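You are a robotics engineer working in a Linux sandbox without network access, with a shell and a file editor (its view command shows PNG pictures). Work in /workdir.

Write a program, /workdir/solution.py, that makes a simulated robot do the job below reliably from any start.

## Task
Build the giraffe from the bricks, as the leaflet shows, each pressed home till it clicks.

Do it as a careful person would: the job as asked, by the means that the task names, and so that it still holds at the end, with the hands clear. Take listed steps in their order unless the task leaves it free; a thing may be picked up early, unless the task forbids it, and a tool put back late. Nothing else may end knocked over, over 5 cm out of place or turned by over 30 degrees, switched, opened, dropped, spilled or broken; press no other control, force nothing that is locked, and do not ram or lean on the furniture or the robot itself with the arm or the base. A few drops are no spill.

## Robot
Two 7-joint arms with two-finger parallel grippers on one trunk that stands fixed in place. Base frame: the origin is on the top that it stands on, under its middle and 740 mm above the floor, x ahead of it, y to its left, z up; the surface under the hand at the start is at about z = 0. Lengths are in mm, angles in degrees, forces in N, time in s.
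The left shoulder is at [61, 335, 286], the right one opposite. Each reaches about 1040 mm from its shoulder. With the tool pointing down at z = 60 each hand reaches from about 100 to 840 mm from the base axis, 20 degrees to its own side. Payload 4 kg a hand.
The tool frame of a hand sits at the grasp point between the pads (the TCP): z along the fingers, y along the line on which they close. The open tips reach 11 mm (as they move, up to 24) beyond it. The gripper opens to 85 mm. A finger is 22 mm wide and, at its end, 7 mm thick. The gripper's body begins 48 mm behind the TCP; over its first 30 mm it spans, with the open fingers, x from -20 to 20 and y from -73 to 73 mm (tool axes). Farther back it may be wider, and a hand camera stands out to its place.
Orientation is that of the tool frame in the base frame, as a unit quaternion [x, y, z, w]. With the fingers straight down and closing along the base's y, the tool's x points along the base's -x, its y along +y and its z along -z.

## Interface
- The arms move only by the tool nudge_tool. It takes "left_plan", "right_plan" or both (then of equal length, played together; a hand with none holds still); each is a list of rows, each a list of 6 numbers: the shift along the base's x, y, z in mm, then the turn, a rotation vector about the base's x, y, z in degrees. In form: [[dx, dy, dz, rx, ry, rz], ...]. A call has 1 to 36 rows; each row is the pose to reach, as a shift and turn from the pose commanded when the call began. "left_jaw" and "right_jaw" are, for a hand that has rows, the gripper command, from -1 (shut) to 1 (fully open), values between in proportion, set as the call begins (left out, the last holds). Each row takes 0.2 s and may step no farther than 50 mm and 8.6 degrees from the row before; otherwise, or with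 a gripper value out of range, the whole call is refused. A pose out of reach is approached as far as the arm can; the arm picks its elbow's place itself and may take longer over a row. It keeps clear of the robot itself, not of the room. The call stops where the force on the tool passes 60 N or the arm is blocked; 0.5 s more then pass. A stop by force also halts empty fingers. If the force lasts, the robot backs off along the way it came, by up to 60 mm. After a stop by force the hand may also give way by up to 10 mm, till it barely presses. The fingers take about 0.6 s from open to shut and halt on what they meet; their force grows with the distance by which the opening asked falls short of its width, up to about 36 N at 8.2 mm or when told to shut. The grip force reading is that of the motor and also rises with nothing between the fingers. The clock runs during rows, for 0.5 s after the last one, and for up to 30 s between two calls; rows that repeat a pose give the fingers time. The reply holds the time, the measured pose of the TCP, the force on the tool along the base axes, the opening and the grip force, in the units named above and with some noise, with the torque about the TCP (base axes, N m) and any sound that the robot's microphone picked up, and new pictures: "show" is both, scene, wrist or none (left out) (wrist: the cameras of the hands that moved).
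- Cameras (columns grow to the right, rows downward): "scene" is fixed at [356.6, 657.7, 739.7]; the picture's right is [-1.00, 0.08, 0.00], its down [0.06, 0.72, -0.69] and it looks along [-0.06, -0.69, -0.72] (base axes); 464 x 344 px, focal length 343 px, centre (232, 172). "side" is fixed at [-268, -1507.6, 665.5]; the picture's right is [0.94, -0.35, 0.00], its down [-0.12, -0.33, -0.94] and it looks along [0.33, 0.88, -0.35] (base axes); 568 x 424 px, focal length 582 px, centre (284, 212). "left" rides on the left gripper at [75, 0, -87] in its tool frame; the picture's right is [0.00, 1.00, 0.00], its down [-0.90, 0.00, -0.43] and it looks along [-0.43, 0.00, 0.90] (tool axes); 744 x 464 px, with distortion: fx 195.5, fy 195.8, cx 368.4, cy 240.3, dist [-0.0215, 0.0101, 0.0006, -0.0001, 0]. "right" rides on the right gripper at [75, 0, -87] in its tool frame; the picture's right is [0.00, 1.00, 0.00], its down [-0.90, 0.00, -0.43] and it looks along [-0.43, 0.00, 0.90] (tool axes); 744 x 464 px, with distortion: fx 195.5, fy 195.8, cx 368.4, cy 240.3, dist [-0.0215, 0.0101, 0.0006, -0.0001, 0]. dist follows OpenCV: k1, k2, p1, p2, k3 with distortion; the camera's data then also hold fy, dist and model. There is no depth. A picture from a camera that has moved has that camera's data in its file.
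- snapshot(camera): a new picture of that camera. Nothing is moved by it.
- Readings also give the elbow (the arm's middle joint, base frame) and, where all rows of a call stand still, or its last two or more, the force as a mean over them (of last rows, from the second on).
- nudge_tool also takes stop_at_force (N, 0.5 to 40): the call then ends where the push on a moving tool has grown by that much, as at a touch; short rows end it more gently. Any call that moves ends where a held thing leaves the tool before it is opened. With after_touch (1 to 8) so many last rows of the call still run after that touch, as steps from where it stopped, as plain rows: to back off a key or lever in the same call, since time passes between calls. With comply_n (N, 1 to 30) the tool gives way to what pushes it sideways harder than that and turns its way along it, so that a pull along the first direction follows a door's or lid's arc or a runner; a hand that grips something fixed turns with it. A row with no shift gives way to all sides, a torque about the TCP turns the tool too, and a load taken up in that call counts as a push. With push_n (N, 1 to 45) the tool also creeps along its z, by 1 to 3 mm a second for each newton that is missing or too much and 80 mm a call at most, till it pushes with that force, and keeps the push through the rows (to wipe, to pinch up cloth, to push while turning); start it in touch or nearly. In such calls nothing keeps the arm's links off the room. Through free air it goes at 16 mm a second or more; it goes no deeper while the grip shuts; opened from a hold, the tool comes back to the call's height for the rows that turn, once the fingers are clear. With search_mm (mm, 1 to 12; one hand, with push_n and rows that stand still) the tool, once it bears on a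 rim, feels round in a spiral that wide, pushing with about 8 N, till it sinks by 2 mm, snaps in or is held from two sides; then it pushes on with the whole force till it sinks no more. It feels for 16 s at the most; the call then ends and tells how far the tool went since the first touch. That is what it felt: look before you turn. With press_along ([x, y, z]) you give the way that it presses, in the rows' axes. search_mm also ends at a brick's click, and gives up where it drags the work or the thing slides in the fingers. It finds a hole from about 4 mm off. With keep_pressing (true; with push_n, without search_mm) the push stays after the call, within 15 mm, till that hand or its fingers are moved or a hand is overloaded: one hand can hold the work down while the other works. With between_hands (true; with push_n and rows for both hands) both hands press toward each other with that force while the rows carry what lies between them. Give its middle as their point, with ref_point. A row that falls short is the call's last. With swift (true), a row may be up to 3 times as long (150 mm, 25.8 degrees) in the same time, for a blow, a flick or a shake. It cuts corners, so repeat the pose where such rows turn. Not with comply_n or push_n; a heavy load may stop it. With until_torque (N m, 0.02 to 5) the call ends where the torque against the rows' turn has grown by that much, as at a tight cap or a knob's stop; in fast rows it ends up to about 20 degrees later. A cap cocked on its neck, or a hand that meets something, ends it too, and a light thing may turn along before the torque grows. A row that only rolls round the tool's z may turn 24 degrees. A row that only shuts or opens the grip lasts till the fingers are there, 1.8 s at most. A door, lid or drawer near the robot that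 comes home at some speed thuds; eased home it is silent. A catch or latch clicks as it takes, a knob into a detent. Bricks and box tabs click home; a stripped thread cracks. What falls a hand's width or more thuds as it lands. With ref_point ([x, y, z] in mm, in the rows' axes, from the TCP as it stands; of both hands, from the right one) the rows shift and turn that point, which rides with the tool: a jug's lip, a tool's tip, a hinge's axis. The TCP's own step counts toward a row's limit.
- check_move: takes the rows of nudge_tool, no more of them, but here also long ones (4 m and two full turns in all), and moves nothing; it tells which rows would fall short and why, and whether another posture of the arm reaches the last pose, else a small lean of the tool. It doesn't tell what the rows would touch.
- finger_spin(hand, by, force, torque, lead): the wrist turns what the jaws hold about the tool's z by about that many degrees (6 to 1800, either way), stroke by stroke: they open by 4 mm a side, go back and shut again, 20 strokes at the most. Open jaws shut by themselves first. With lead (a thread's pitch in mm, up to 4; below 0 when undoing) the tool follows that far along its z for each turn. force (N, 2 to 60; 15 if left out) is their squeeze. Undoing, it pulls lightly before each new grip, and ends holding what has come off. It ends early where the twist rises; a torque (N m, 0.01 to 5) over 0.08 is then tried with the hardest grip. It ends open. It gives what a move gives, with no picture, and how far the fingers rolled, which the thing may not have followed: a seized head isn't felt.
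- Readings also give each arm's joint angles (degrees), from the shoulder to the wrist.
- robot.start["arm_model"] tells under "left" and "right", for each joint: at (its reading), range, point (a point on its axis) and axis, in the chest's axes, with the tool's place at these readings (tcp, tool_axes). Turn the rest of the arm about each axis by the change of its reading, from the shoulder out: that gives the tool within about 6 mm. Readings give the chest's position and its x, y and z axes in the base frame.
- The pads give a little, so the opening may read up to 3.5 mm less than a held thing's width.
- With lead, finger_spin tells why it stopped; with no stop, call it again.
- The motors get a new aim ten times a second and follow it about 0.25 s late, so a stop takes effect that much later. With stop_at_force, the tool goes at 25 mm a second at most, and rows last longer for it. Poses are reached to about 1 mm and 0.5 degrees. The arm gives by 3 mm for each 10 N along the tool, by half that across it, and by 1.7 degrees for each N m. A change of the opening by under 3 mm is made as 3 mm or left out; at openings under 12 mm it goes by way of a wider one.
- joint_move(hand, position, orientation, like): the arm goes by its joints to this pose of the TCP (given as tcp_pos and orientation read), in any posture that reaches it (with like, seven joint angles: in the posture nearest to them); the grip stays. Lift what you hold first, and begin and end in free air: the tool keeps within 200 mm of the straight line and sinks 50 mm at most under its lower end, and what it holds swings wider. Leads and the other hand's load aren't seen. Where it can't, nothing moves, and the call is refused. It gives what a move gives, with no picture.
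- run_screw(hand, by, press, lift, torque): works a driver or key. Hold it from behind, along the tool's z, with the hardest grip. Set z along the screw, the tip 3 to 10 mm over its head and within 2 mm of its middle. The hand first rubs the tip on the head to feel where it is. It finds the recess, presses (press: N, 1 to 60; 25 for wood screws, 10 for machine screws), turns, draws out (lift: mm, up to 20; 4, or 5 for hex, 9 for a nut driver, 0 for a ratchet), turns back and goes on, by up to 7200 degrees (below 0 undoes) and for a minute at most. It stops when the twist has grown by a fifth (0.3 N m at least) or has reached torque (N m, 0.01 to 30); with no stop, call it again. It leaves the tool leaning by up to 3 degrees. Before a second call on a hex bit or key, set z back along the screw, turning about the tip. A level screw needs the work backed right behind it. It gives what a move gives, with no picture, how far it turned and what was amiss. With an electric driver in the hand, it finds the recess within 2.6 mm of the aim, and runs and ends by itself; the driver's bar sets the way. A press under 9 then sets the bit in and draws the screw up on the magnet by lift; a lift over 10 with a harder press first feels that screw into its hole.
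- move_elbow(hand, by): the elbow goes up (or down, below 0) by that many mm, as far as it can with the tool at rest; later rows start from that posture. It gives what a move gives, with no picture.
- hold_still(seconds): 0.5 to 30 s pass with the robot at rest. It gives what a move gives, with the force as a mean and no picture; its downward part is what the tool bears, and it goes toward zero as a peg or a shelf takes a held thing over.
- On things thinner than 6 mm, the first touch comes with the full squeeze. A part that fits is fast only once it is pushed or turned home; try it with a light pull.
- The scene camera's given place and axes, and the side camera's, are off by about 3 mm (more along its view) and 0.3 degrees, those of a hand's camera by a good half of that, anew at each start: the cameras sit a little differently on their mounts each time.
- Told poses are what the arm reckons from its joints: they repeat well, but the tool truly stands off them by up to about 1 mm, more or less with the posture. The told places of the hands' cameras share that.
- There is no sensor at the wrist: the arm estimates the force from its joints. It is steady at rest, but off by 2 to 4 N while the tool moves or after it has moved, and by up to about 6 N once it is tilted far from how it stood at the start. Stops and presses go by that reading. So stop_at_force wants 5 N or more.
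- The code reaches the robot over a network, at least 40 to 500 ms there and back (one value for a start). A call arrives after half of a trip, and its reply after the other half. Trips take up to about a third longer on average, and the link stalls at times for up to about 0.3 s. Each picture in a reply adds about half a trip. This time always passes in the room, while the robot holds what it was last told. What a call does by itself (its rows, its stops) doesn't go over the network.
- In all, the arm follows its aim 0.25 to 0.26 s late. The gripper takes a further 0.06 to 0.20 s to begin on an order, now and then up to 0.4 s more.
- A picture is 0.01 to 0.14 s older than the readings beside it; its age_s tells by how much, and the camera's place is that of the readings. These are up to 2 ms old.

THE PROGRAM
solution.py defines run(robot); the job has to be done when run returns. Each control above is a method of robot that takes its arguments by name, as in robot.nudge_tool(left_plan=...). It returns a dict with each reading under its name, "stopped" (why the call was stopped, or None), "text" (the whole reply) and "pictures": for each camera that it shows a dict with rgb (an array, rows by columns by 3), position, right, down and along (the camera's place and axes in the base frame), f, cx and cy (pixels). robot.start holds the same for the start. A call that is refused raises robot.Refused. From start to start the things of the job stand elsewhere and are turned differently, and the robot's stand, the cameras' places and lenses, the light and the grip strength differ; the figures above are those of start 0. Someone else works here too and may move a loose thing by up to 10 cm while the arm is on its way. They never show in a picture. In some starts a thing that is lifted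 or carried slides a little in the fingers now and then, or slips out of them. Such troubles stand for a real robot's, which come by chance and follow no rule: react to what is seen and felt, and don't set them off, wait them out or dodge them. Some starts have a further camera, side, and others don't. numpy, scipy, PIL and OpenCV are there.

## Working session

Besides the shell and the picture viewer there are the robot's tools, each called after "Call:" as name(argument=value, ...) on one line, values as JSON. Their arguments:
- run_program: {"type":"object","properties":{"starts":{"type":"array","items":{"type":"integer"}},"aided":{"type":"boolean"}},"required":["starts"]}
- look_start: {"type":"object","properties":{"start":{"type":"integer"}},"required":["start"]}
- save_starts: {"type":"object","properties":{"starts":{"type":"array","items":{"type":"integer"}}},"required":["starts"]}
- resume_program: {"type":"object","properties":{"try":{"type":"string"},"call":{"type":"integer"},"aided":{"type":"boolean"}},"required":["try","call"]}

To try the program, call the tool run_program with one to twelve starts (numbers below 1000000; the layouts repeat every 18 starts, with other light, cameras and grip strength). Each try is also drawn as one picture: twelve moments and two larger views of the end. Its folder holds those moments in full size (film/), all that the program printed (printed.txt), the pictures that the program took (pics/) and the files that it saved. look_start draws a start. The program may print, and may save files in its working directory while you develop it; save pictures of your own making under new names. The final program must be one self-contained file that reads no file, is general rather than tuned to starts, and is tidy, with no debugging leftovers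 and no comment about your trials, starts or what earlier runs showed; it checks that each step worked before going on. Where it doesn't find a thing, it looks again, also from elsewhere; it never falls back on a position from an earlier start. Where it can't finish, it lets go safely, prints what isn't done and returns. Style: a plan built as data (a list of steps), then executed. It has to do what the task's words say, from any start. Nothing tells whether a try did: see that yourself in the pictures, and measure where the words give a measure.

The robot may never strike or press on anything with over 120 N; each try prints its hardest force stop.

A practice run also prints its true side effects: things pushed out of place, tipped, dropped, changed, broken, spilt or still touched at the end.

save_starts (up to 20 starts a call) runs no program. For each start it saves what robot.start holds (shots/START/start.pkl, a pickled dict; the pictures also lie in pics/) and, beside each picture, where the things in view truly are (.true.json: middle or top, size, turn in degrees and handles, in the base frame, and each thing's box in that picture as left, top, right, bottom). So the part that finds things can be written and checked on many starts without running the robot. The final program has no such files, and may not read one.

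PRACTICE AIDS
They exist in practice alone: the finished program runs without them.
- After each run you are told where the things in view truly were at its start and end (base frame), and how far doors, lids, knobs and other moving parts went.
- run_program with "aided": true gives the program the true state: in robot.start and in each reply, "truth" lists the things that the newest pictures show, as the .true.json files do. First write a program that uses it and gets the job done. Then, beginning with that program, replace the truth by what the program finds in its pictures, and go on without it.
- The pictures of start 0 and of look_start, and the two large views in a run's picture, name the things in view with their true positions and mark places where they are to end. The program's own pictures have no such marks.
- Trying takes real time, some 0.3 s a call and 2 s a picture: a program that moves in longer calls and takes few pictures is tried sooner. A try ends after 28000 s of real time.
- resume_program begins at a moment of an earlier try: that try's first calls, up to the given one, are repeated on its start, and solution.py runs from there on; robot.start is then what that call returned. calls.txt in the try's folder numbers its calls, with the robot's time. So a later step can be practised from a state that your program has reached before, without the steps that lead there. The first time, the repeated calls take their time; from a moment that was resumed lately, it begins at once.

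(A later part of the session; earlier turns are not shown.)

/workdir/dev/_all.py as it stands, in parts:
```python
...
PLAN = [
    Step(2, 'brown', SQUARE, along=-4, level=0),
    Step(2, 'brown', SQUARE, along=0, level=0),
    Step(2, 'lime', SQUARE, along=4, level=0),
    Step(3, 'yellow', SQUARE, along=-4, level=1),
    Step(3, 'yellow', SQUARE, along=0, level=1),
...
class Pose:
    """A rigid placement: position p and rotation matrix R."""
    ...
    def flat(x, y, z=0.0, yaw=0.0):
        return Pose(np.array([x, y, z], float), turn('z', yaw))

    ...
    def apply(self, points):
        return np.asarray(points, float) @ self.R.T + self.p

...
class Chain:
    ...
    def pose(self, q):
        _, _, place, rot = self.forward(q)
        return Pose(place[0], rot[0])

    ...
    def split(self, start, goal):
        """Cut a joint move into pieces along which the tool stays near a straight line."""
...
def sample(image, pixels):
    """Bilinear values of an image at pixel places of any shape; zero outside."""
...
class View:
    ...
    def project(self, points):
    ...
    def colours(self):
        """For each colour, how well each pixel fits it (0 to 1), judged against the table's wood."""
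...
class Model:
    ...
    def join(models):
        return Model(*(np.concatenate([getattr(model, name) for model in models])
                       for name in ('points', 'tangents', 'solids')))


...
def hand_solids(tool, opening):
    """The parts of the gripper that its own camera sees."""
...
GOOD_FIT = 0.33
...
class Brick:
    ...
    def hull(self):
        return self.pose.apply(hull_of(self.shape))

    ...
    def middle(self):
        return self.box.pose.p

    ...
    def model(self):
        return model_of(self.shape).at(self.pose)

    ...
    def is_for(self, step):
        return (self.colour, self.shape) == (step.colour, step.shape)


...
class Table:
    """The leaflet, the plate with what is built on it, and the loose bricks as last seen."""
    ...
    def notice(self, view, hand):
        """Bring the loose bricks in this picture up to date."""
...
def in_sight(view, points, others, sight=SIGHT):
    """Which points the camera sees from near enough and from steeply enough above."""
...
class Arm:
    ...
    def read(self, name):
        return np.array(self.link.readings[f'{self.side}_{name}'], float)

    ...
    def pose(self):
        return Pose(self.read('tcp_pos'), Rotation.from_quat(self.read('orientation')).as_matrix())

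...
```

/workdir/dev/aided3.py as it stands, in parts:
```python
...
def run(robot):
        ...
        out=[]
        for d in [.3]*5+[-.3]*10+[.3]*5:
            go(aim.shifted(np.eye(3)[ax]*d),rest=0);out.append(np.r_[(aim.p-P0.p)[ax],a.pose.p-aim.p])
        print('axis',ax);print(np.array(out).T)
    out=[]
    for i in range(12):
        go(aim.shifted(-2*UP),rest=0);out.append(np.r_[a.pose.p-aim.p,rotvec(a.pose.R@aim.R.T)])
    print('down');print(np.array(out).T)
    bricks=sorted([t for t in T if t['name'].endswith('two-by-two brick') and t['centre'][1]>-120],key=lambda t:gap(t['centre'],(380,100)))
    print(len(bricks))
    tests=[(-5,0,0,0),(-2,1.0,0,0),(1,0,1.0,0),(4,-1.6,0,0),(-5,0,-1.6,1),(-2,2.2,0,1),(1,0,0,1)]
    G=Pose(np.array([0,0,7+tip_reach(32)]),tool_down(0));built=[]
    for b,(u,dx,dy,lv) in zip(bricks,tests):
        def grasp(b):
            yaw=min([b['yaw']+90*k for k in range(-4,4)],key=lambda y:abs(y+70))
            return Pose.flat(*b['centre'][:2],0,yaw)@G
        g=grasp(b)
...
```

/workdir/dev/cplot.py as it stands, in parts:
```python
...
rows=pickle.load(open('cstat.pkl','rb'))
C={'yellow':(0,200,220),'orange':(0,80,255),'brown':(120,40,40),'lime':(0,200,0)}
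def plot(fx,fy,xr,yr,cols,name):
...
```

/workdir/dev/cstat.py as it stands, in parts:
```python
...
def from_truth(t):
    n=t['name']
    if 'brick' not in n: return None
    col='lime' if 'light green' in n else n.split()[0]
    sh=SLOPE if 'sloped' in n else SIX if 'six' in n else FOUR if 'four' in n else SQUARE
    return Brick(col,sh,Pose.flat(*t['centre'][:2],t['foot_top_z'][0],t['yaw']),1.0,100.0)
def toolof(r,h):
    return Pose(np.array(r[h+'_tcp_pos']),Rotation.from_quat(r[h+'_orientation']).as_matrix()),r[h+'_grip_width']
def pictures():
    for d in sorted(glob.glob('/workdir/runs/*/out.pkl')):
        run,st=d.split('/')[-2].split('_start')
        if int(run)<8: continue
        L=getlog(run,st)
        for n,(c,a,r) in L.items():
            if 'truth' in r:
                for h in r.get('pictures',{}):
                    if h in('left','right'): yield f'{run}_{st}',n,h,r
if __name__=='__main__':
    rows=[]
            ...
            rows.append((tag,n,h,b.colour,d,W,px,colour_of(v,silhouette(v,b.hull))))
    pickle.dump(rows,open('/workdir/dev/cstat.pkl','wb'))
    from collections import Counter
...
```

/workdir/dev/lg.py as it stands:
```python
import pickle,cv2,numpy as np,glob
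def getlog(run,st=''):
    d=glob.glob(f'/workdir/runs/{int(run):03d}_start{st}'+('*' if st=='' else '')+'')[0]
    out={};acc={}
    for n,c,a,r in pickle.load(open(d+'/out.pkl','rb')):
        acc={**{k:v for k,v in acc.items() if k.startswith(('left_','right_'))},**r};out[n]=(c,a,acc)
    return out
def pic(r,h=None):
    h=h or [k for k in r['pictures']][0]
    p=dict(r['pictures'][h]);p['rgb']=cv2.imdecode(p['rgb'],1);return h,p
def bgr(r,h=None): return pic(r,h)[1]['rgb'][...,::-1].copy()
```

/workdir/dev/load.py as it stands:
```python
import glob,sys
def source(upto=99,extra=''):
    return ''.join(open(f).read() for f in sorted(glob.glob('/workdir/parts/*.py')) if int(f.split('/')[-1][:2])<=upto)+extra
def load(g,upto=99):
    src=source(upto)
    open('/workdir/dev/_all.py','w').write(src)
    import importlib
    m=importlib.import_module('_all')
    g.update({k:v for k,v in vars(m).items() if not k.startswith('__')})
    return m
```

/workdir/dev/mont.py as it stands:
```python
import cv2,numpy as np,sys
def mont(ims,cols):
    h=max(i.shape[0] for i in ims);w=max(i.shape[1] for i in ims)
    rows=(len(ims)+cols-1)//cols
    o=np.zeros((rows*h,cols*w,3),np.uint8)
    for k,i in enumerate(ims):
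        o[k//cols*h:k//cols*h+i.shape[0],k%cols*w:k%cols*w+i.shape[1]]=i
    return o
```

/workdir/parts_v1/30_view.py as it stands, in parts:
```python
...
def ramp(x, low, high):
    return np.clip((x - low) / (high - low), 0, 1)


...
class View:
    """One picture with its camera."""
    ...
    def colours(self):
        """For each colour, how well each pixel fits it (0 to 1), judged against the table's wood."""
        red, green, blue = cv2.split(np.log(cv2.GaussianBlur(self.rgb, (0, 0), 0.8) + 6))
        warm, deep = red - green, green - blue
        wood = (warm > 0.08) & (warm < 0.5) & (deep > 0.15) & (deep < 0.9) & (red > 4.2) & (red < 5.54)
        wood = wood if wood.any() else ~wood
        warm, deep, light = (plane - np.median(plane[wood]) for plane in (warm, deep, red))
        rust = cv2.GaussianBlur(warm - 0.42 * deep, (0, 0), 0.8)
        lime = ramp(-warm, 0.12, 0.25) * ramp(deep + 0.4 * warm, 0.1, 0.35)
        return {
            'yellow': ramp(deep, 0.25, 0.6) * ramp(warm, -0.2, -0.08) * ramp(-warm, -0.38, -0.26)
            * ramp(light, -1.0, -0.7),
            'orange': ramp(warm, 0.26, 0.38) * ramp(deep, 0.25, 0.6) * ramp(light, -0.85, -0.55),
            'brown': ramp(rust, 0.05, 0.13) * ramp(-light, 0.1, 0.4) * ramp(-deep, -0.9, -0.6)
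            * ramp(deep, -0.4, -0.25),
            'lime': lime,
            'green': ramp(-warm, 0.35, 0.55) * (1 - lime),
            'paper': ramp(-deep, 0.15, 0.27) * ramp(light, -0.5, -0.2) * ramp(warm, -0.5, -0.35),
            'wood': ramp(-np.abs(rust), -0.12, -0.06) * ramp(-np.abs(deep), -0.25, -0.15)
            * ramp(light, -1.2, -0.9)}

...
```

View /workdir/view/a.png

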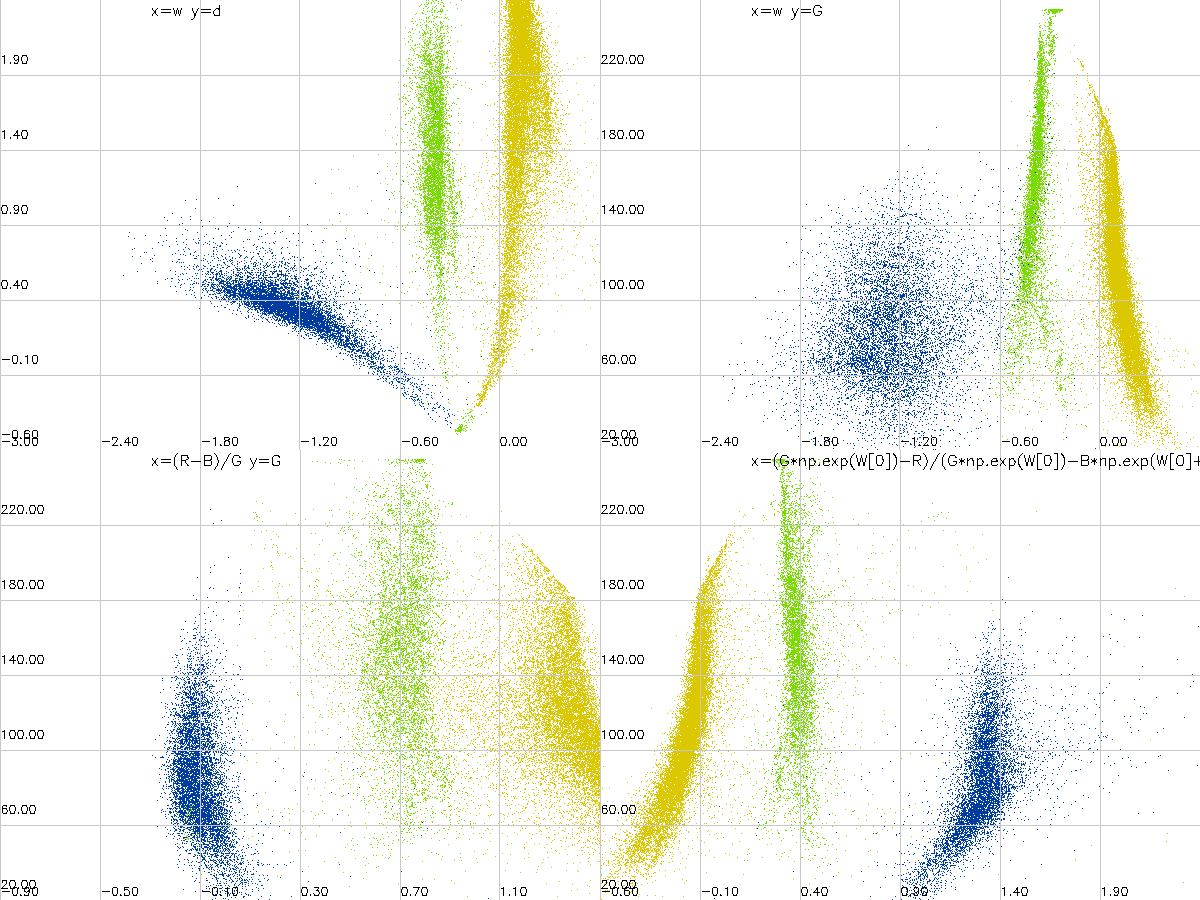

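```bash
cd /workdir; rm -rf parts_v2; cp -r parts parts_v2; python - <<'E'
p='parts/30_view.py';s=open(p).read()
old=s[s.index("        red, green, blue = cv2.split(np.log("):s.index("            'brown': ramp(rust")]
new='''        smooth = cv2.GaussianBlur(self.rgb, (0, 0), 0.8)
        red, green, blue = cv2.split(np.log(smooth + 6))
        warm, deep = red - green, green - blue
        wood = (warm > 0.08) & (warm < 0.5) & (deep > 0.15) & (deep < 0.9) & (red > 4.2) & (red < 5.54)
        wood = wood if wood.any() else ~wood
        warm, deep, light = (plane - np.median(plane[wood]) for plane in (warm, deep, red))
        rust = cv2.GaussianBlur(warm - 0.42 * deep, (0, 0), 0.8)
        reddish = ramp(warm + smooth[..., 1] / 420, 0.49, 0.59)     # bright light pales the hue
        lime = ramp(-warm, 0.14, 0.25) * ramp(warm, -0.8, -0.6) * ramp(deep + 0.4 * warm, 0.1, 0.35)
        return {
            'yellow': (1 - reddish) * ramp(deep, 0.25, 0.6) * ramp(warm, -0.22, -0.12) * ramp(light, -1.0, -0.7),
            'orange': reddish * ramp(deep, 0.25, 0.6) * ramp(light, -0.85, -0.55),
'''
s=s.replace(old,new);open(p,'w').write(s)
E
cat > dev/ev.py <<'E'
"""evaluate notice() on logged pictures"""
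from cstat import *
import sys,time
from multiprocessing import Pool
def state(r):
    T=r['truth'];pl=[t for t in T if 'plate' in t['name']]
    bs=[(from_truth(t),t) for t in T if from_truth(t)]
    if not pl: return None,[],bs
    best=(None,[],bs)
    for flip in (0,180):
        P=Pose.flat(*pl[0]['centre'][:2],0,pl[0]['yaw']+flip);built=[];rest=list(bs)
        for s in PLAN:
            m=[x for x in rest if x[0].is_for(s) and np.linalg.norm(x[0].pose.p-(P@s.seat).p)<3]
            if m: built.append(s);rest.remove(m[0])
        if best[0] is None or len(built)>len(best[1]): best=(P,built,rest)
    return best
def one(a):
    tag,n,h,r=a
    v=View(pic(r,h)[1]);tool,op=toolof(r,h);hs=hand_solids(tool,op)
    P,built,loose=state(r)
    tb=Table(None,[np.array([61,335,0.]),np.array([61,-335,0.])]);tb.built=built;tb.plate=P
    held=[x for x in loose if np.linalg.norm(np.array(x[1]['centre'])-tool.apply([0,0,15]))<30]
    if held: return []
    t0=time.process_time();tb.notice(v,hs);dt=time.process_time()-t0
    out=[('time',dt)]
    oth=np.concatenate([hs,tb.screens]+[b.model.solids[:1] for b in tb.standing])
    used=[]
    for b,t in loose:
        c=np.array(t['centre']);d=np.linalg.norm(c-v.pose.p)
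        m=[x for x in tb.bricks if np.linalg.norm(x.middle-c)<22];used+=m
        if d>290 or in_sight(v,c+(b.hull-b.middle),oth).mean()<0.9: continue
        kind='flat' if t['tilt']<2 and t['foot_top_z'][0]<1 else 'odd'
        x=max(m,key=lambda x:x.worth,default=None)
        info=f"{tag} {n} {t['name']} c={t['centre']} tilt={t['tilt']} foot={t['foot_top_z'][0]} d={d:.0f}"
        if x is None or x.score<GOOD_FIT: out.append((kind+' missed',info+(f' {x.score:.2f}' if x else '')));continue
        tilt=np.degrees(np.arccos(np.clip(x.pose.R[2,2],-1,1)));mid=(x.hull.min(0)+x.hull.max(0))/2
        info+=f' -> {x.colour} {x.shape.name} tilt={tilt:.0f} off={(x.middle-c).round(1)} s={x.score:.2f}'
        if not x.is_for(b): out.append((kind+' wrong kind',info))
        elif abs(tilt-t['tilt'])>5 or np.linalg.norm(x.middle-c)>4+d/60: out.append((kind+' wrong pose',info))
        else: out.append((kind+' ok',info))
    for x in tb.bricks:
        if x not in used and x.score>GOOD_FIT: out.append(('ghost near' if x.seen_from<300 else 'ghost far',f'{tag} {n} {x.colour} {x.shape.name} {x.middle.round()} up={x.pose.R[2,2]:.2f} s={x.score:.2f} d={x.seen_from:.0f}'))
    return out
if __name__=='__main__':
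    sel=sys.argv[1]
    A=[a for a in pictures() if eval(sel,dict(tag=a[0],n=a[1],r=a[3],odd=any('brick' in t['name'] and (t['tilt']>2 or 8<t['foot_top_z'][0]<13) for t in a[3]['truth'])))]
    print(len(A),'pictures')
    R=[x for o in Pool(2).map(one,A,4) for x in o]
    print('time',np.mean([x for k,x in R if k=='time']),np.max([x for k,x in R if k=='time']))
    print(Counter(k for k,x in R))
    pickle.dump(R,open('ev.pkl','wb'))
    for key in sorted({k for k,x in R}):
        if key!='time' and not key.endswith('ok'):
            L=[x for k,x in R if k==key]
            print('--',key);print('\n'.join(x.replace('two-by-two ','').replace(' brick','').replace('.0,',',') for x in L[:int(sys.argv[2])]))
E
cd dev; python cstat.py; export OMP_NUM_THREADS=1; time python ev.py "odd and tag[:3] in ('012','013')" 40
```

```text
2195 Counter({('yellow', 'yellow'): 847, ('green', 'green'): 380, ('orange', 'orange'): 377, ('lime', 'lime'): 291, ('brown', 'brown'): 282, ('brown', None): 6, ('lime', None): 5, ('orange', None): 4, ('yellow', None): 2, ('lime', 'yellow'): 1})
Counter({('012_24', 'left', 'lime', None): 3, ('013_28', 'right', 'brown', None): 3, ('012_24', 'right', 'lime', None): 2, ('013_27', 'right', 'orange', None): 2, ('009_1', 'left', 'brown', None): 1, ('009_1', 'left', 'lime', 'yellow'): 1, ('009_1', 'left', 'orange', None): 1, ('011_1', 'left', 'brown', None): 1, ('011_1', 'right', 'brown', None): 1, ('012_21', 'left', 'orange', None): 1, ('012_25', 'left', 'yellow', None): 1, ('013_28', 'left', 'yellow', None): 1})
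165 pictures
time 7.017637881768596 20.164697577
Counter({'flat ok': 301, 'time': 121, 'odd ok': 105, 'odd wrong pose': 41, 'odd wrong kind': 17, 'ghost far': 13, 'ghost near': 12, 'odd missed': 12, 'flat missed': 11, 'flat wrong pose': 2, 'flat wrong kind': 2})
-- flat missed
012_21 17 orange c=[305, -115, 12.0] tilt=0 foot=0.0 d=184
012_25 24 yellow c=[45, -211, 12.0] tilt=0 foot=0.0 d=280
012_25 26 orange c=[363, -160, 12.0] tilt=0 foot=0.0 d=217
013_27 39 orange c=[200, -355, 12.0] tilt=0 foot=0.0 d=251
013_28 32 brown sloped c=[555, 113, 12.0] tilt=0 foot=0.0 d=284
013_31 28 yellow c=[318, 89, 12.0] tilt=0 foot=0.0 d=171
013_31 35 yellow c=[318, 89, 12.0] tilt=0 foot=0.0 d=263
013_31 37 yellow c=[318, 89, 12.0] tilt=0 foot=0.0 d=229
013_31 40 yellow c=[318, 89, 12.0] tilt=0 foot=0.0 d=200
013_31 47 yellow c=[318, 89, 12.0] tilt=0 foot=0.0 d=247
013_31 49 yellow c=[318, 89, 12.0] tilt=0 foot=0.0 d=245
-- flat wrong kind
013_28 35 yellow two-by-six c=[483, -234, 12.0] tilt=0 foot=0.0 d=177 -> yellow 2x4 tilt=0 off=[-8.8 13.1 -0.3] s=0.61
013_31 40 yellow two-by-six c=[315, 55, 12.0] tilt=0 foot=0.0 d=214 -> yellow 2x4 tilt=0 off=[14.5 -1.8 -0.2] s=0.64
-- flat wrong pose
012_21 17 yellow two-by-four c=[213, -156, 12.0] tilt=0 foot=0.0 d=248 -> yellow 2x4 tilt=0 off=[13.4  2.8 -0.3] s=0.56
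012_25 12 yellow c=[45, -211, 12.0] tilt=0 foot=0.0 d=280 -> yellow 2x2 tilt=180 off=[-4.6  0.1 -0.2] s=0.57
-- ghost far
012_20 17 yellow sloped [199.  61.  17.] up=-0.74 s=0.37 d=inf
012_21 44 yellow sloped [303.  55.  27.] up=0.00 s=0.54 d=inf
012_22 22 brown sloped [564. 125.  12.] up=1.00 s=0.45 d=inf
012_22 28 yellow 2x2 [428.  11.  12.] up=1.00 s=0.85 d=inf
012_23 24 yellow sloped [ 577. -292.   12.] up=1.00 s=0.36 d=395
012_23 24 yellow sloped [547. -36.  12.] up=1.00 s=0.33 d=inf
012_25 26 yellow sloped [ 596. -173.   12.] up=1.00 s=0.41 d=inf
012_25 32 yellow sloped [ 546. -276.   16.] up=0.00 s=0.33 d=inf
012_25 32 yellow sloped [ 533. -330.   16.] up=0.00 s=0.43 d=inf
013_28 32 yellow sloped [348. 243.  12.] up=1.00 s=0.45 d=inf
013_30 17 yellow 2x2 [272. 321.  12.] up=1.00 s=0.73 d=inf
013_32 18 lime sloped [464. -80.  16.] up=0.00 s=0.35 d=inf
013_33 14 yellow 2x2 [282. 127.  12.] up=1.00 s=0.46 d=inf
-- ghost near
012_21 12 yellow sloped [321. 163.  12.] up=-1.00 s=0.40 d=281
012_21 17 lime sloped [518. -48.   7.] up=-0.74 s=0.34 d=216
012_22 13 brown sloped [545.  83.  12.] up=-1.00 s=0.34 d=288
012_22 20 yellow sloped [110. 230.  12.] up=-1.00 s=0.39 d=299
012_22 28 yellow sloped [ 536. -119.    7.] up=-0.74 s=0.46 d=209
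012_22 49 yellow 2x4 [251. 147.  16.] up=0.00 s=0.35 d=291
012_23 40 brown sloped [ 518. -164.   16.] up=0.00 s=0.39 d=178
012_25 32 brown sloped [ 537. -305.    7.] up=-0.74 s=0.38 d=258
013_26 40 yellow 2x2 [164. 100.  12.] up=1.00 s=0.87 d=196
013_27 14 brown sloped [ 185. -302.   16.] up=0.00 s=0.42 d=295
013_27 39 brown sloped [ 182. -330.   16.] up=0.00 s=0.35 d=254
013_32 18 yellow sloped [ 503. -195.    7.] up=-0.74 s=0.62 d=249
-- odd missed
012_21 26 brown sloped c=[217, 111, 26.0] tilt=90 foot=11.0 d=203
012_22 20 brown c=[278, 66, 26.0] tilt=117 foot=7.0 d=212
012_22 22 brown c=[278, 66, 26.0] tilt=117 foot=7.0 d=204
012_23 14 brown c=[156, -101, 17.0] tilt=22 foot=0.0 d=204
012_25 24 orange c=[325, -159, 17.0] tilt=128 foot=-3.0 d=268
012_25 26 orange c=[325, -159, 17.0] tilt=128 foot=-3.0 d=203 0.18
013_27 49 light green c=[267, -96, 46.0] tilt=1 foot=34.0 d=201
013_27 51 light green c=[267, -96, 46.0] tilt=1 foot=34.0 d=203
013_30 32 brown c=[294, -102, 16.0] tilt=90 foot=0.0 d=165
013_32 42 brown sloped c=[177, -28, 26.0] tilt=90 foot=11.0 d=203
013_32 52 brown sloped c=[178, -27, 26.0] tilt=90 foot=11.0 d=239
013_32 54 brown sloped c=[178, -27, 26.0] tilt=90 foot=11.0 d=226
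-- odd wrong kind
012_21 51 brown sloped c=[217, 111, 26.0] tilt=90 foot=11.0 d=205 -> yellow sloped tilt=90 off=[ 0.2 -0.6  0.6] s=0.68
012_21 53 brown sloped c=[217, 111, 26.0] tilt=90 foot=11.0 d=215 -> yellow sloped tilt=90 off=[-0.  -0.6  0.6] s=0.64
012_22 49 brown c=[260, 65, 22.0] tilt=180 foot=11.0 d=237 -> brown sloped tilt=180 off=[-0.8  3.1  0.5] s=0.74
012_23 12 brown c=[156, -101, 17.0] tilt=22 foot=0.0 d=251 -> brown sloped tilt=0 off=[-4.2  1.6 -5.2] s=0.46
012_23 24 brown c=[156, -101, 17.0] tilt=22 foot=0.0 d=271 -> brown sloped tilt=0 off=[-8.7  1.  -5.2] s=0.37
012_23 24 yellow c=[273, -39, 12.0] tilt=180 foot=0.0 d=269 -> yellow sloped tilt=180 off=[-0.3  0.4 -0.3] s=0.75
012_23 26 brown c=[156, -101, 17.0] tilt=22 foot=0.0 d=225 -> brown sloped tilt=0 off=[-4.6 -0.6  5.4] s=0.50
012_23 47 brown c=[156, -101, 17.0] tilt=22 foot=0.0 d=174 -> brown sloped tilt=0 off=[-5.1 -1.7 -5.2] s=0.52
012_23 47 yellow c=[273, -39, 12.0] tilt=180 foot=0.0 d=179 -> yellow sloped tilt=180 off=[ 1.3 -0.7 -0.3] s=0.73
012_24 45 brown c=[47, -130, 15.0] tilt=163 foot=-1.0 d=203 -> brown sloped tilt=180 off=[ 3.4  4.1 -3.3] s=0.58
013_27 49 brown c=[261, -100, 22.0] tilt=0 foot=11.0 d=225 -> lime 2x2 tilt=0 off=[-2.   2.9  0.5] s=0.46
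013_27 51 brown c=[261, -100, 22.0] tilt=0 foot=11.0 d=227 -> lime 2x2 tilt=0 off=[3.4 2.7 0.4] s=0.52
013_32 25 brown c=[179, -89, 17.0] tilt=25 foot=0.0 d=194 -> brown sloped tilt=0 off=[-2.3 -5.6 -5.2] s=0.46
013_32 27 brown c=[179, -89, 17.0] tilt=25 foot=0.0 d=203 -> brown sloped tilt=138 off=[ -0.3  -1.8 -10.5] s=0.40
013_32 42 brown c=[179, -89, 17.0] tilt=25 foot=0.0 d=217 -> brown sloped tilt=0 off=[-0.1 -5.4 -5.2] s=0.46
013_32 52 yellow two-by-six c=[111, -2, 26.0] tilt=90 foot=11.0 d=206 -> yellow 2x4 tilt=90 off=[15.5 -0.7  0.6] s=0.54
013_32 54 brown c=[179, -89, 17.0] tilt=25 foot=0.0 d=250 -> brown sloped tilt=0 off=[ 5.2 -7.4 -5.2] s=0.34
-- odd wrong pose
012_20 12 yellow sloped c=[185, 85, 11.0] tilt=168 foot=-4.0 d=215 -> yellow sloped tilt=180 off=[ 1.4 -0.1  0.7] s=0.72
012_20 14 yellow sloped c=[185, 85, 11.0] tilt=168 foot=-4.0 d=203 -> yellow sloped tilt=180 off=[ 2.3 -1.  11.5] s=0.77
012_21 14 light green c=[258, -64, 21.0] tilt=90 foot=0.0 d=204 -> lime 2x2 tilt=90 off=[ 3.5 -5.7 -5.1] s=0.76
012_21 41 light green c=[258, -64, 21.0] tilt=90 foot=0.0 d=256 -> lime 2x2 tilt=90 off=[-4.5 -5.7 -5.1] s=0.36
012_21 51 orange c=[183, 25, 15.0] tilt=13 foot=0.0 d=194 -> orange 2x2 tilt=0 off=[-2.1 -2.4 -3.2] s=0.57
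012_21 53 orange c=[183, 25, 15.0] tilt=13 foot=0.0 d=203 -> orange 2x2 tilt=0 off=[-1.9 -2.2 -3.2] s=0.60
012_22 13 orange c=[335, 140, 18.0] tilt=18 foot=0.0 d=175 -> orange 2x2 tilt=0 off=[ 4.1 -5.6 -6.2] s=0.37
012_22 20 orange c=[335, 141, 18.0] tilt=18 foot=0.0 d=246 -> orange 2x2 tilt=180 off=[-2.8 -4.   4.5] s=0.43
012_22 22 orange c=[335, 141, 18.0] tilt=18 foot=0.0 d=238 -> orange 2x2 tilt=180 off=[-2.4 -5.   4.5] s=0.44
012_22 35 yellow two-by-four c=[223, 144, 20.0] tilt=16 foot=0.0 d=171 -> yellow 2x4 tilt=0 off=[-0.7  1.   2.4] s=0.48
012_22 37 orange c=[335, 141, 18.0] tilt=18 foot=0.0 d=249 -> orange 2x2 tilt=0 off=[-2.8  2.   4.5] s=0.38
012_22 37 yellow two-by-four c=[223, 144, 20.0] tilt=16 foot=0.0 d=203 -> yellow 2x4 tilt=0 off=[-2.6  2.4  2.4] s=0.59
012_22 47 yellow two-by-four c=[223, 144, 20.0] tilt=16 foot=0.0 d=227 -> yellow 2x4 tilt=0 off=[-3.   8.6 -8.2] s=0.37
012_24 42 brown c=[47, -130, 15.0] tilt=163 foot=-1.0 d=241 -> brown 2x2 tilt=180 off=[ 4.3  1.3 -3.3] s=0.49
012_25 32 orange c=[325, -159, 17.0] tilt=128 foot=-3.0 d=191 -> orange 2x2 tilt=90 off=[-0.8  2.  -1.1] s=0.33
012_25 39 orange c=[280, -3, 15.0] tilt=12 foot=0.0 d=167 -> orange 2x2 tilt=0 off=[-1.7  1.2 -3.3] s=0.59
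012_25 41 orange c=[280, -3, 15.0] tilt=12 foot=0.0 d=203 -> orange 2x2 tilt=0 off=[-1.1  3.  -3.2] s=0.65
012_25 51 orange c=[280, -3, 15.0] tilt=12 foot=0.0 d=254 -> orange 2x2 tilt=0 off=[-1.3  3.4 -3.2] s=0.55
012_25 53 orange c=[280, -3, 15.0] tilt=12 foot=0.0 d=236 -> orange 2x2 tilt=0 off=[-1.1  3.6 -3.2] s=0.59
013_26 52 light green sloped c=[235, 59, 15.0] tilt=10 foot=0.0 d=250 -> lime sloped tilt=0 off=[-0.1  3.3 -3.3] s=0.67
013_26 54 light green sloped c=[235, 59, 15.0] tilt=10 foot=0.0 d=203 -> lime sloped tilt=0 off=[-1.   2.4 -3.2] s=0.71
013_27 12 brown c=[261, -100, 22.0] tilt=0 foot=11.0 d=201 -> brown 2x2 tilt=0 off=[  0.6   1.  -10.3] s=0.68
013_27 26 brown c=[261, -100, 22.0] tilt=0 foot=11.0 d=261 -> brown 2x2 tilt=0 off=[ -1.5   4.8 -10.3] s=0.50
013_28 30 orange c=[464, -29, 23.0] tilt=7 foot=9.0 d=230 -> orange 2x2 tilt=0 off=[ 0.1 -0.9 -0.6] s=0.52
013_28 32 orange c=[464, -29, 23.0] tilt=7 foot=9.0 d=203 -> orange 2x2 tilt=0 off=[-0.6 -0.1 -0.6] s=0.75
013_28 42 yellow two-by-six c=[347, -12, 17.0] tilt=22 foot=0.0 d=233 -> yellow 2x6 tilt=0 off=[ 0.3 -0.4 -5.2] s=0.51
013_28 44 yellow two-by-six c=[347, -12, 17.0] tilt=22 foot=0.0 d=203 -> yellow 2x6 tilt=0 off=[-0.9  3.   5.4] s=0.56
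013_28 44 orange c=[464, -29, 23.0] tilt=7 foot=9.0 d=247 -> orange 2x2 tilt=0 off=[-0.3 -0.7 -0.6] s=0.48
013_29 29 yellow two-by-four c=[228, 157, 17.0] tilt=22 foot=0.0 d=201 -> yellow 2x4 tilt=180 off=[-0.1  3.6 -5.2] s=0.57
013_29 31 yellow two-by-four c=[228, 157, 17.0] tilt=22 foot=0.0 d=203 -> yellow 2x4 tilt=180 off=[-0.4  3.8 -5.2] s=0.55
013_29 34 yellow two-by-four c=[228, 157, 17.0] tilt=22 foot=0.0 d=203 -> yellow 2x4 tilt=0 off=[-0.5  2.8 -5.3] s=0.34
013_29 41 yellow two-by-four c=[228, 157, 17.0] tilt=22 foot=0.0 d=253 -> yellow 2x4 tilt=90 off=[-1.7  0.9 -1.1] s=0.53
013_29 43 yellow two-by-four c=[228, 157, 17.0] tilt=22 foot=0.0 d=241 -> yellow 2x4 tilt=90 off=[-1.3  1.3 -1.1] s=0.49
013_30 39 orange c=[180, -23, 16.0] tilt=90 foot=0.0 d=222 -> orange 2x2 tilt=180 off=[ 2.9 -0.  -4.2] s=0.53
013_32 40 brown c=[179, -89, 17.0] tilt=25 foot=0.0 d=166 -> brown 2x2 tilt=0 off=[ 1.  -3.6 -5.2] s=0.48
013_32 40 brown sloped c=[177, -28, 26.0] tilt=90 foot=11.0 d=161 -> brown sloped tilt=90 off=[  1.8   1.4 -10.1] s=0.59
013_32 52 brown c=[179, -89, 17.0] tilt=25 foot=0.0 d=261 -> brown 2x2 tilt=180 off=[ 0.9 -2.1 -5.3] s=0.38
013_32 54 yellow two-by-six c=[111, -2, 26.0] tilt=90 foot=11.0 d=203 -> yellow 2x6 tilt=90 off=[ 10.5   0.9 -10.1] s=0.53
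013_33 39 yellow two-by-six c=[217, 77, 19.0] tilt=15 foot=0.0 d=189 -> yellow 2x6 tilt=0 off=[2.2 0.6 3.4] s=0.46
013_33 41 yellow two-by-six c=[217, 77, 19.0] tilt=15 foot=0.0 d=203 -> yellow 2x6 tilt=0 off=[1.7 1.3 3.4] s=0.51
real	7m10.969s
user	14m10.869s
sys	0m1.573s
```

```bash
cd /workdir/dev; cat > crops.py <<'E'
from cstat import *
from mont import mont
import sys
def masks(v):
    o=np.zeros(v.rgb.shape,'f4')
    for k,c in dict(yellow=(0,255,255),orange=(0,0,255),brown=(255,60,60),lime=(0,255,0),green=(60,90,0),wood=(70,70,70)).items(): o+=v.colours[k][...,None]*np.array(c,'f4')
    return o.clip(0,255).astype('u1')
def crop(tag,n,c,R=45,k=150):
    run,st=tag.split('_');r=getlog(run,st)[n][2];h,p=pic(r);v=View(p)
    u=v.project(np.array(c,float)).round().astype(int)
    out=[]
    for im in (p['rgb'][...,::-1],masks(v)):
        im=cv2.copyMakeBorder(np.ascontiguousarray(im),R,R,R,R,0)[max(u[1],0):u[1]+2*R,max(u[0],0):u[0]+2*R]
        out.append(cv2.resize(im,(2*k-100,2*k-100),interpolation=cv2.INTER_CUBIC))
    im=np.hstack(out);cv2.putText(im,f'{tag} {n}',(2,12),0,.45,(255,255,255));return im
if __name__=='__main__':
    L=eval(sys.argv[1]);cv2.imwrite('/workdir/view/a.png',mont([crop(*a) for a in L],3))
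E
python crops.py "[('012_21',17,[305,-115,12]),('012_25',26,[363,-160,12]),('013_27',39,[200,-355,12]),('013_31',28,[318,89,12],70),('013_28',35,[483,-234,12],70),('012_21',17,[213,-156,12],70),('013_26',40,[164,100,12],70),('012_21',26,[217,111,26]),('012_21',53,[217,111,26]),('012_22',22,[278,66,26]),('012_23',14,[156,-101,17]),('013_27',51,[267,-96,46]),('013_30',32,[294,-102,16]),('013_32',42,[177,-28,26]),('012_23',47,[273,-39,12]),('012_25',26,[325,-159,17]),('013_28',32,[555,113,12]),('013_32',54,[111,-2,26],70)]"
```

```text
(no output)
```

View /workdir/view/a.png

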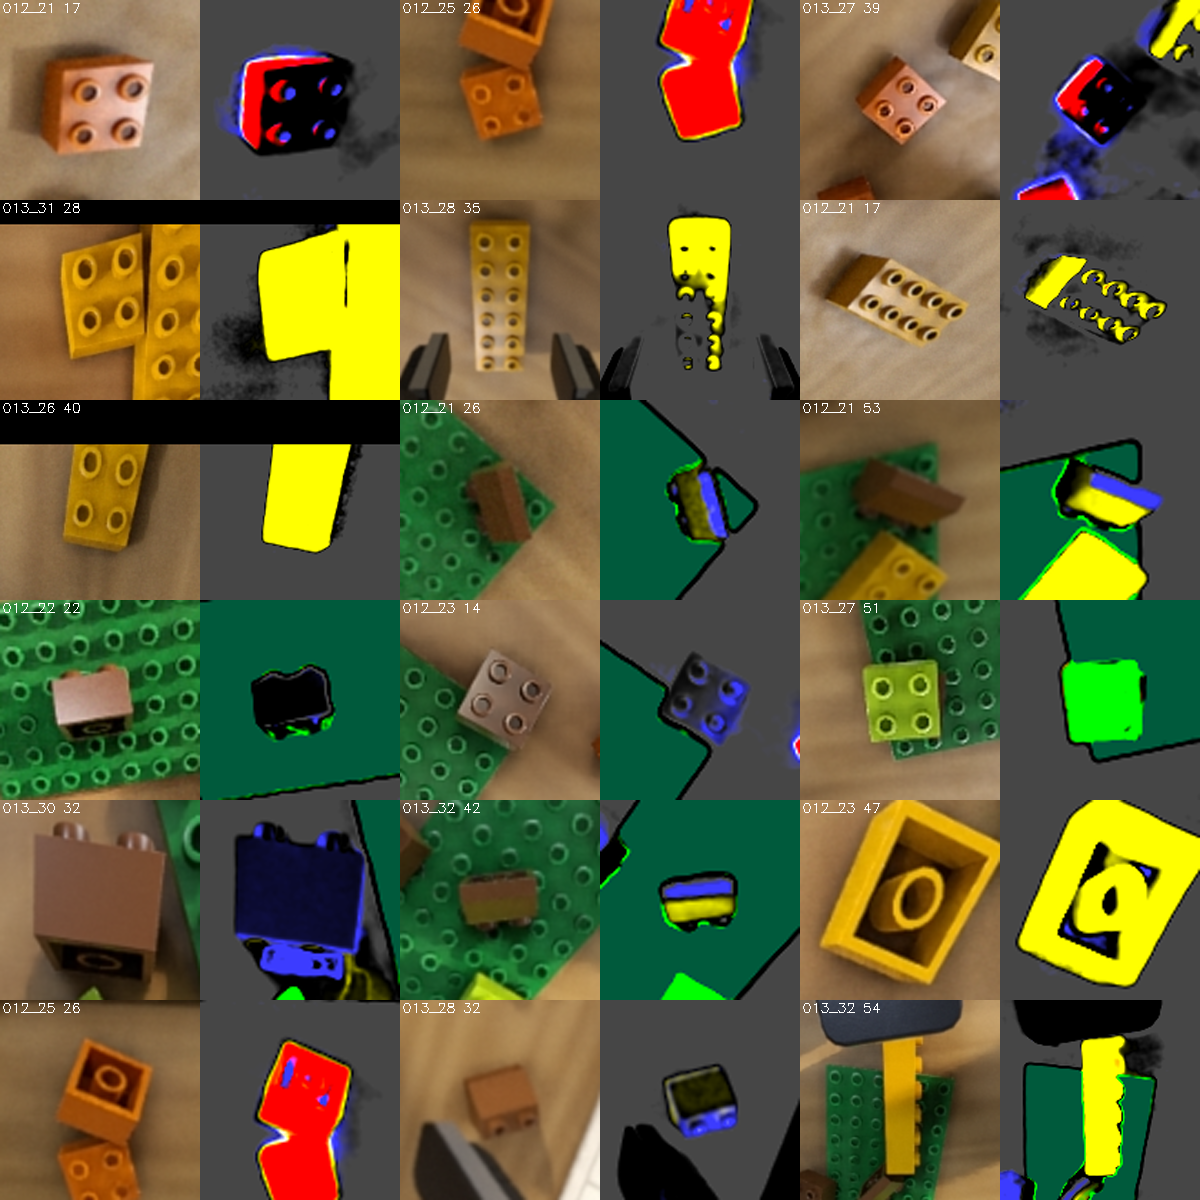

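```bash
cd /workdir/dev; cat > cs3.py <<'E'
from cstat import *
# add pixels of odd-lying brown bricks by hand-picked centres
rows=pickle.load(open('cstat.pkl','rb'))
for tag,n,c in [('012_21',26,[217,111,26]),('012_21',53,[217,111,26]),('012_21',51,[217,111,26]),('012_22',22,[278,66,26]),('012_22',20,[278,66,26]),('012_23',14,[156,-101,17]),('013_30',32,[294,-102,16]),('013_32',42,[177,-28,26]),('013_32',52,[177,-28,26]),('013_32',54,[177,-28,26]),('013_28',32,[555,113,12])]:
    run,st=tag.split('_');r=getlog(run,st)[n][2];h,p=pic(r);v=View(p)
    rgb=cv2.GaussianBlur(v.rgb,(0,0),0.8)
    red,green,blue=cv2.split(np.log(rgb+6));warm,deep=red-green,green-blue
    wood=(warm>0.08)&(warm<0.5)&(deep>0.15)&(deep<0.9)&(red>4.2)&(red<5.54)
    W=[np.median(p[wood]) for p in (warm,deep,red)]
    for k in range(8): rows.append((tag,n,h,'odd',0,W,sample(rgb,v.project(np.array(c)+np.random.uniform(-6,6,(25,3)))),''))
    print(tag,np.round(W,2),np.exp(W[2]).round())
pickle.dump(rows,open('cstat3.pkl','wb'))
E
python cs3.py; python - <<'E'
s=open('cplot.py').read().replace('cstat.pkl','cstat3.pkl').replace("'lime':(0,200,0)","'lime':(0,220,120),'odd':(255,0,255)")
s=s[:s.index("A=(")]+"""A=('yellow','orange','brown','odd')
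cv2.imwrite('/workdir/view/a.png',mont([plot('d','li',(-.6,2.4),(-1.8,.6),A,''),plot('w','d',(-.3,.6),(-.6,1.2),A,'')],2))
"""
exec(s)
E
```

```text
012_21 [0.21 0.39 5.19] 179.0
012_21 [0.18 0.36 5.02] 151.0
012_21 [0.17 0.35 5.14] 170.0
012_22 [0.25 0.42 5.25] 190.0
012_22 [0.25 0.42 5.13] 169.0
012_23 [0.23 0.36 5.06] 158.0
013_30 [0.22 0.34 4.99] 146.0
013_32 [0.21 0.38 5.27] 194.0
013_32 [0.2  0.37 5.17] 176.0
013_32 [0.21 0.37 5.08] 160.0
013_28 [0.23 0.36 5.06] 158.0
```

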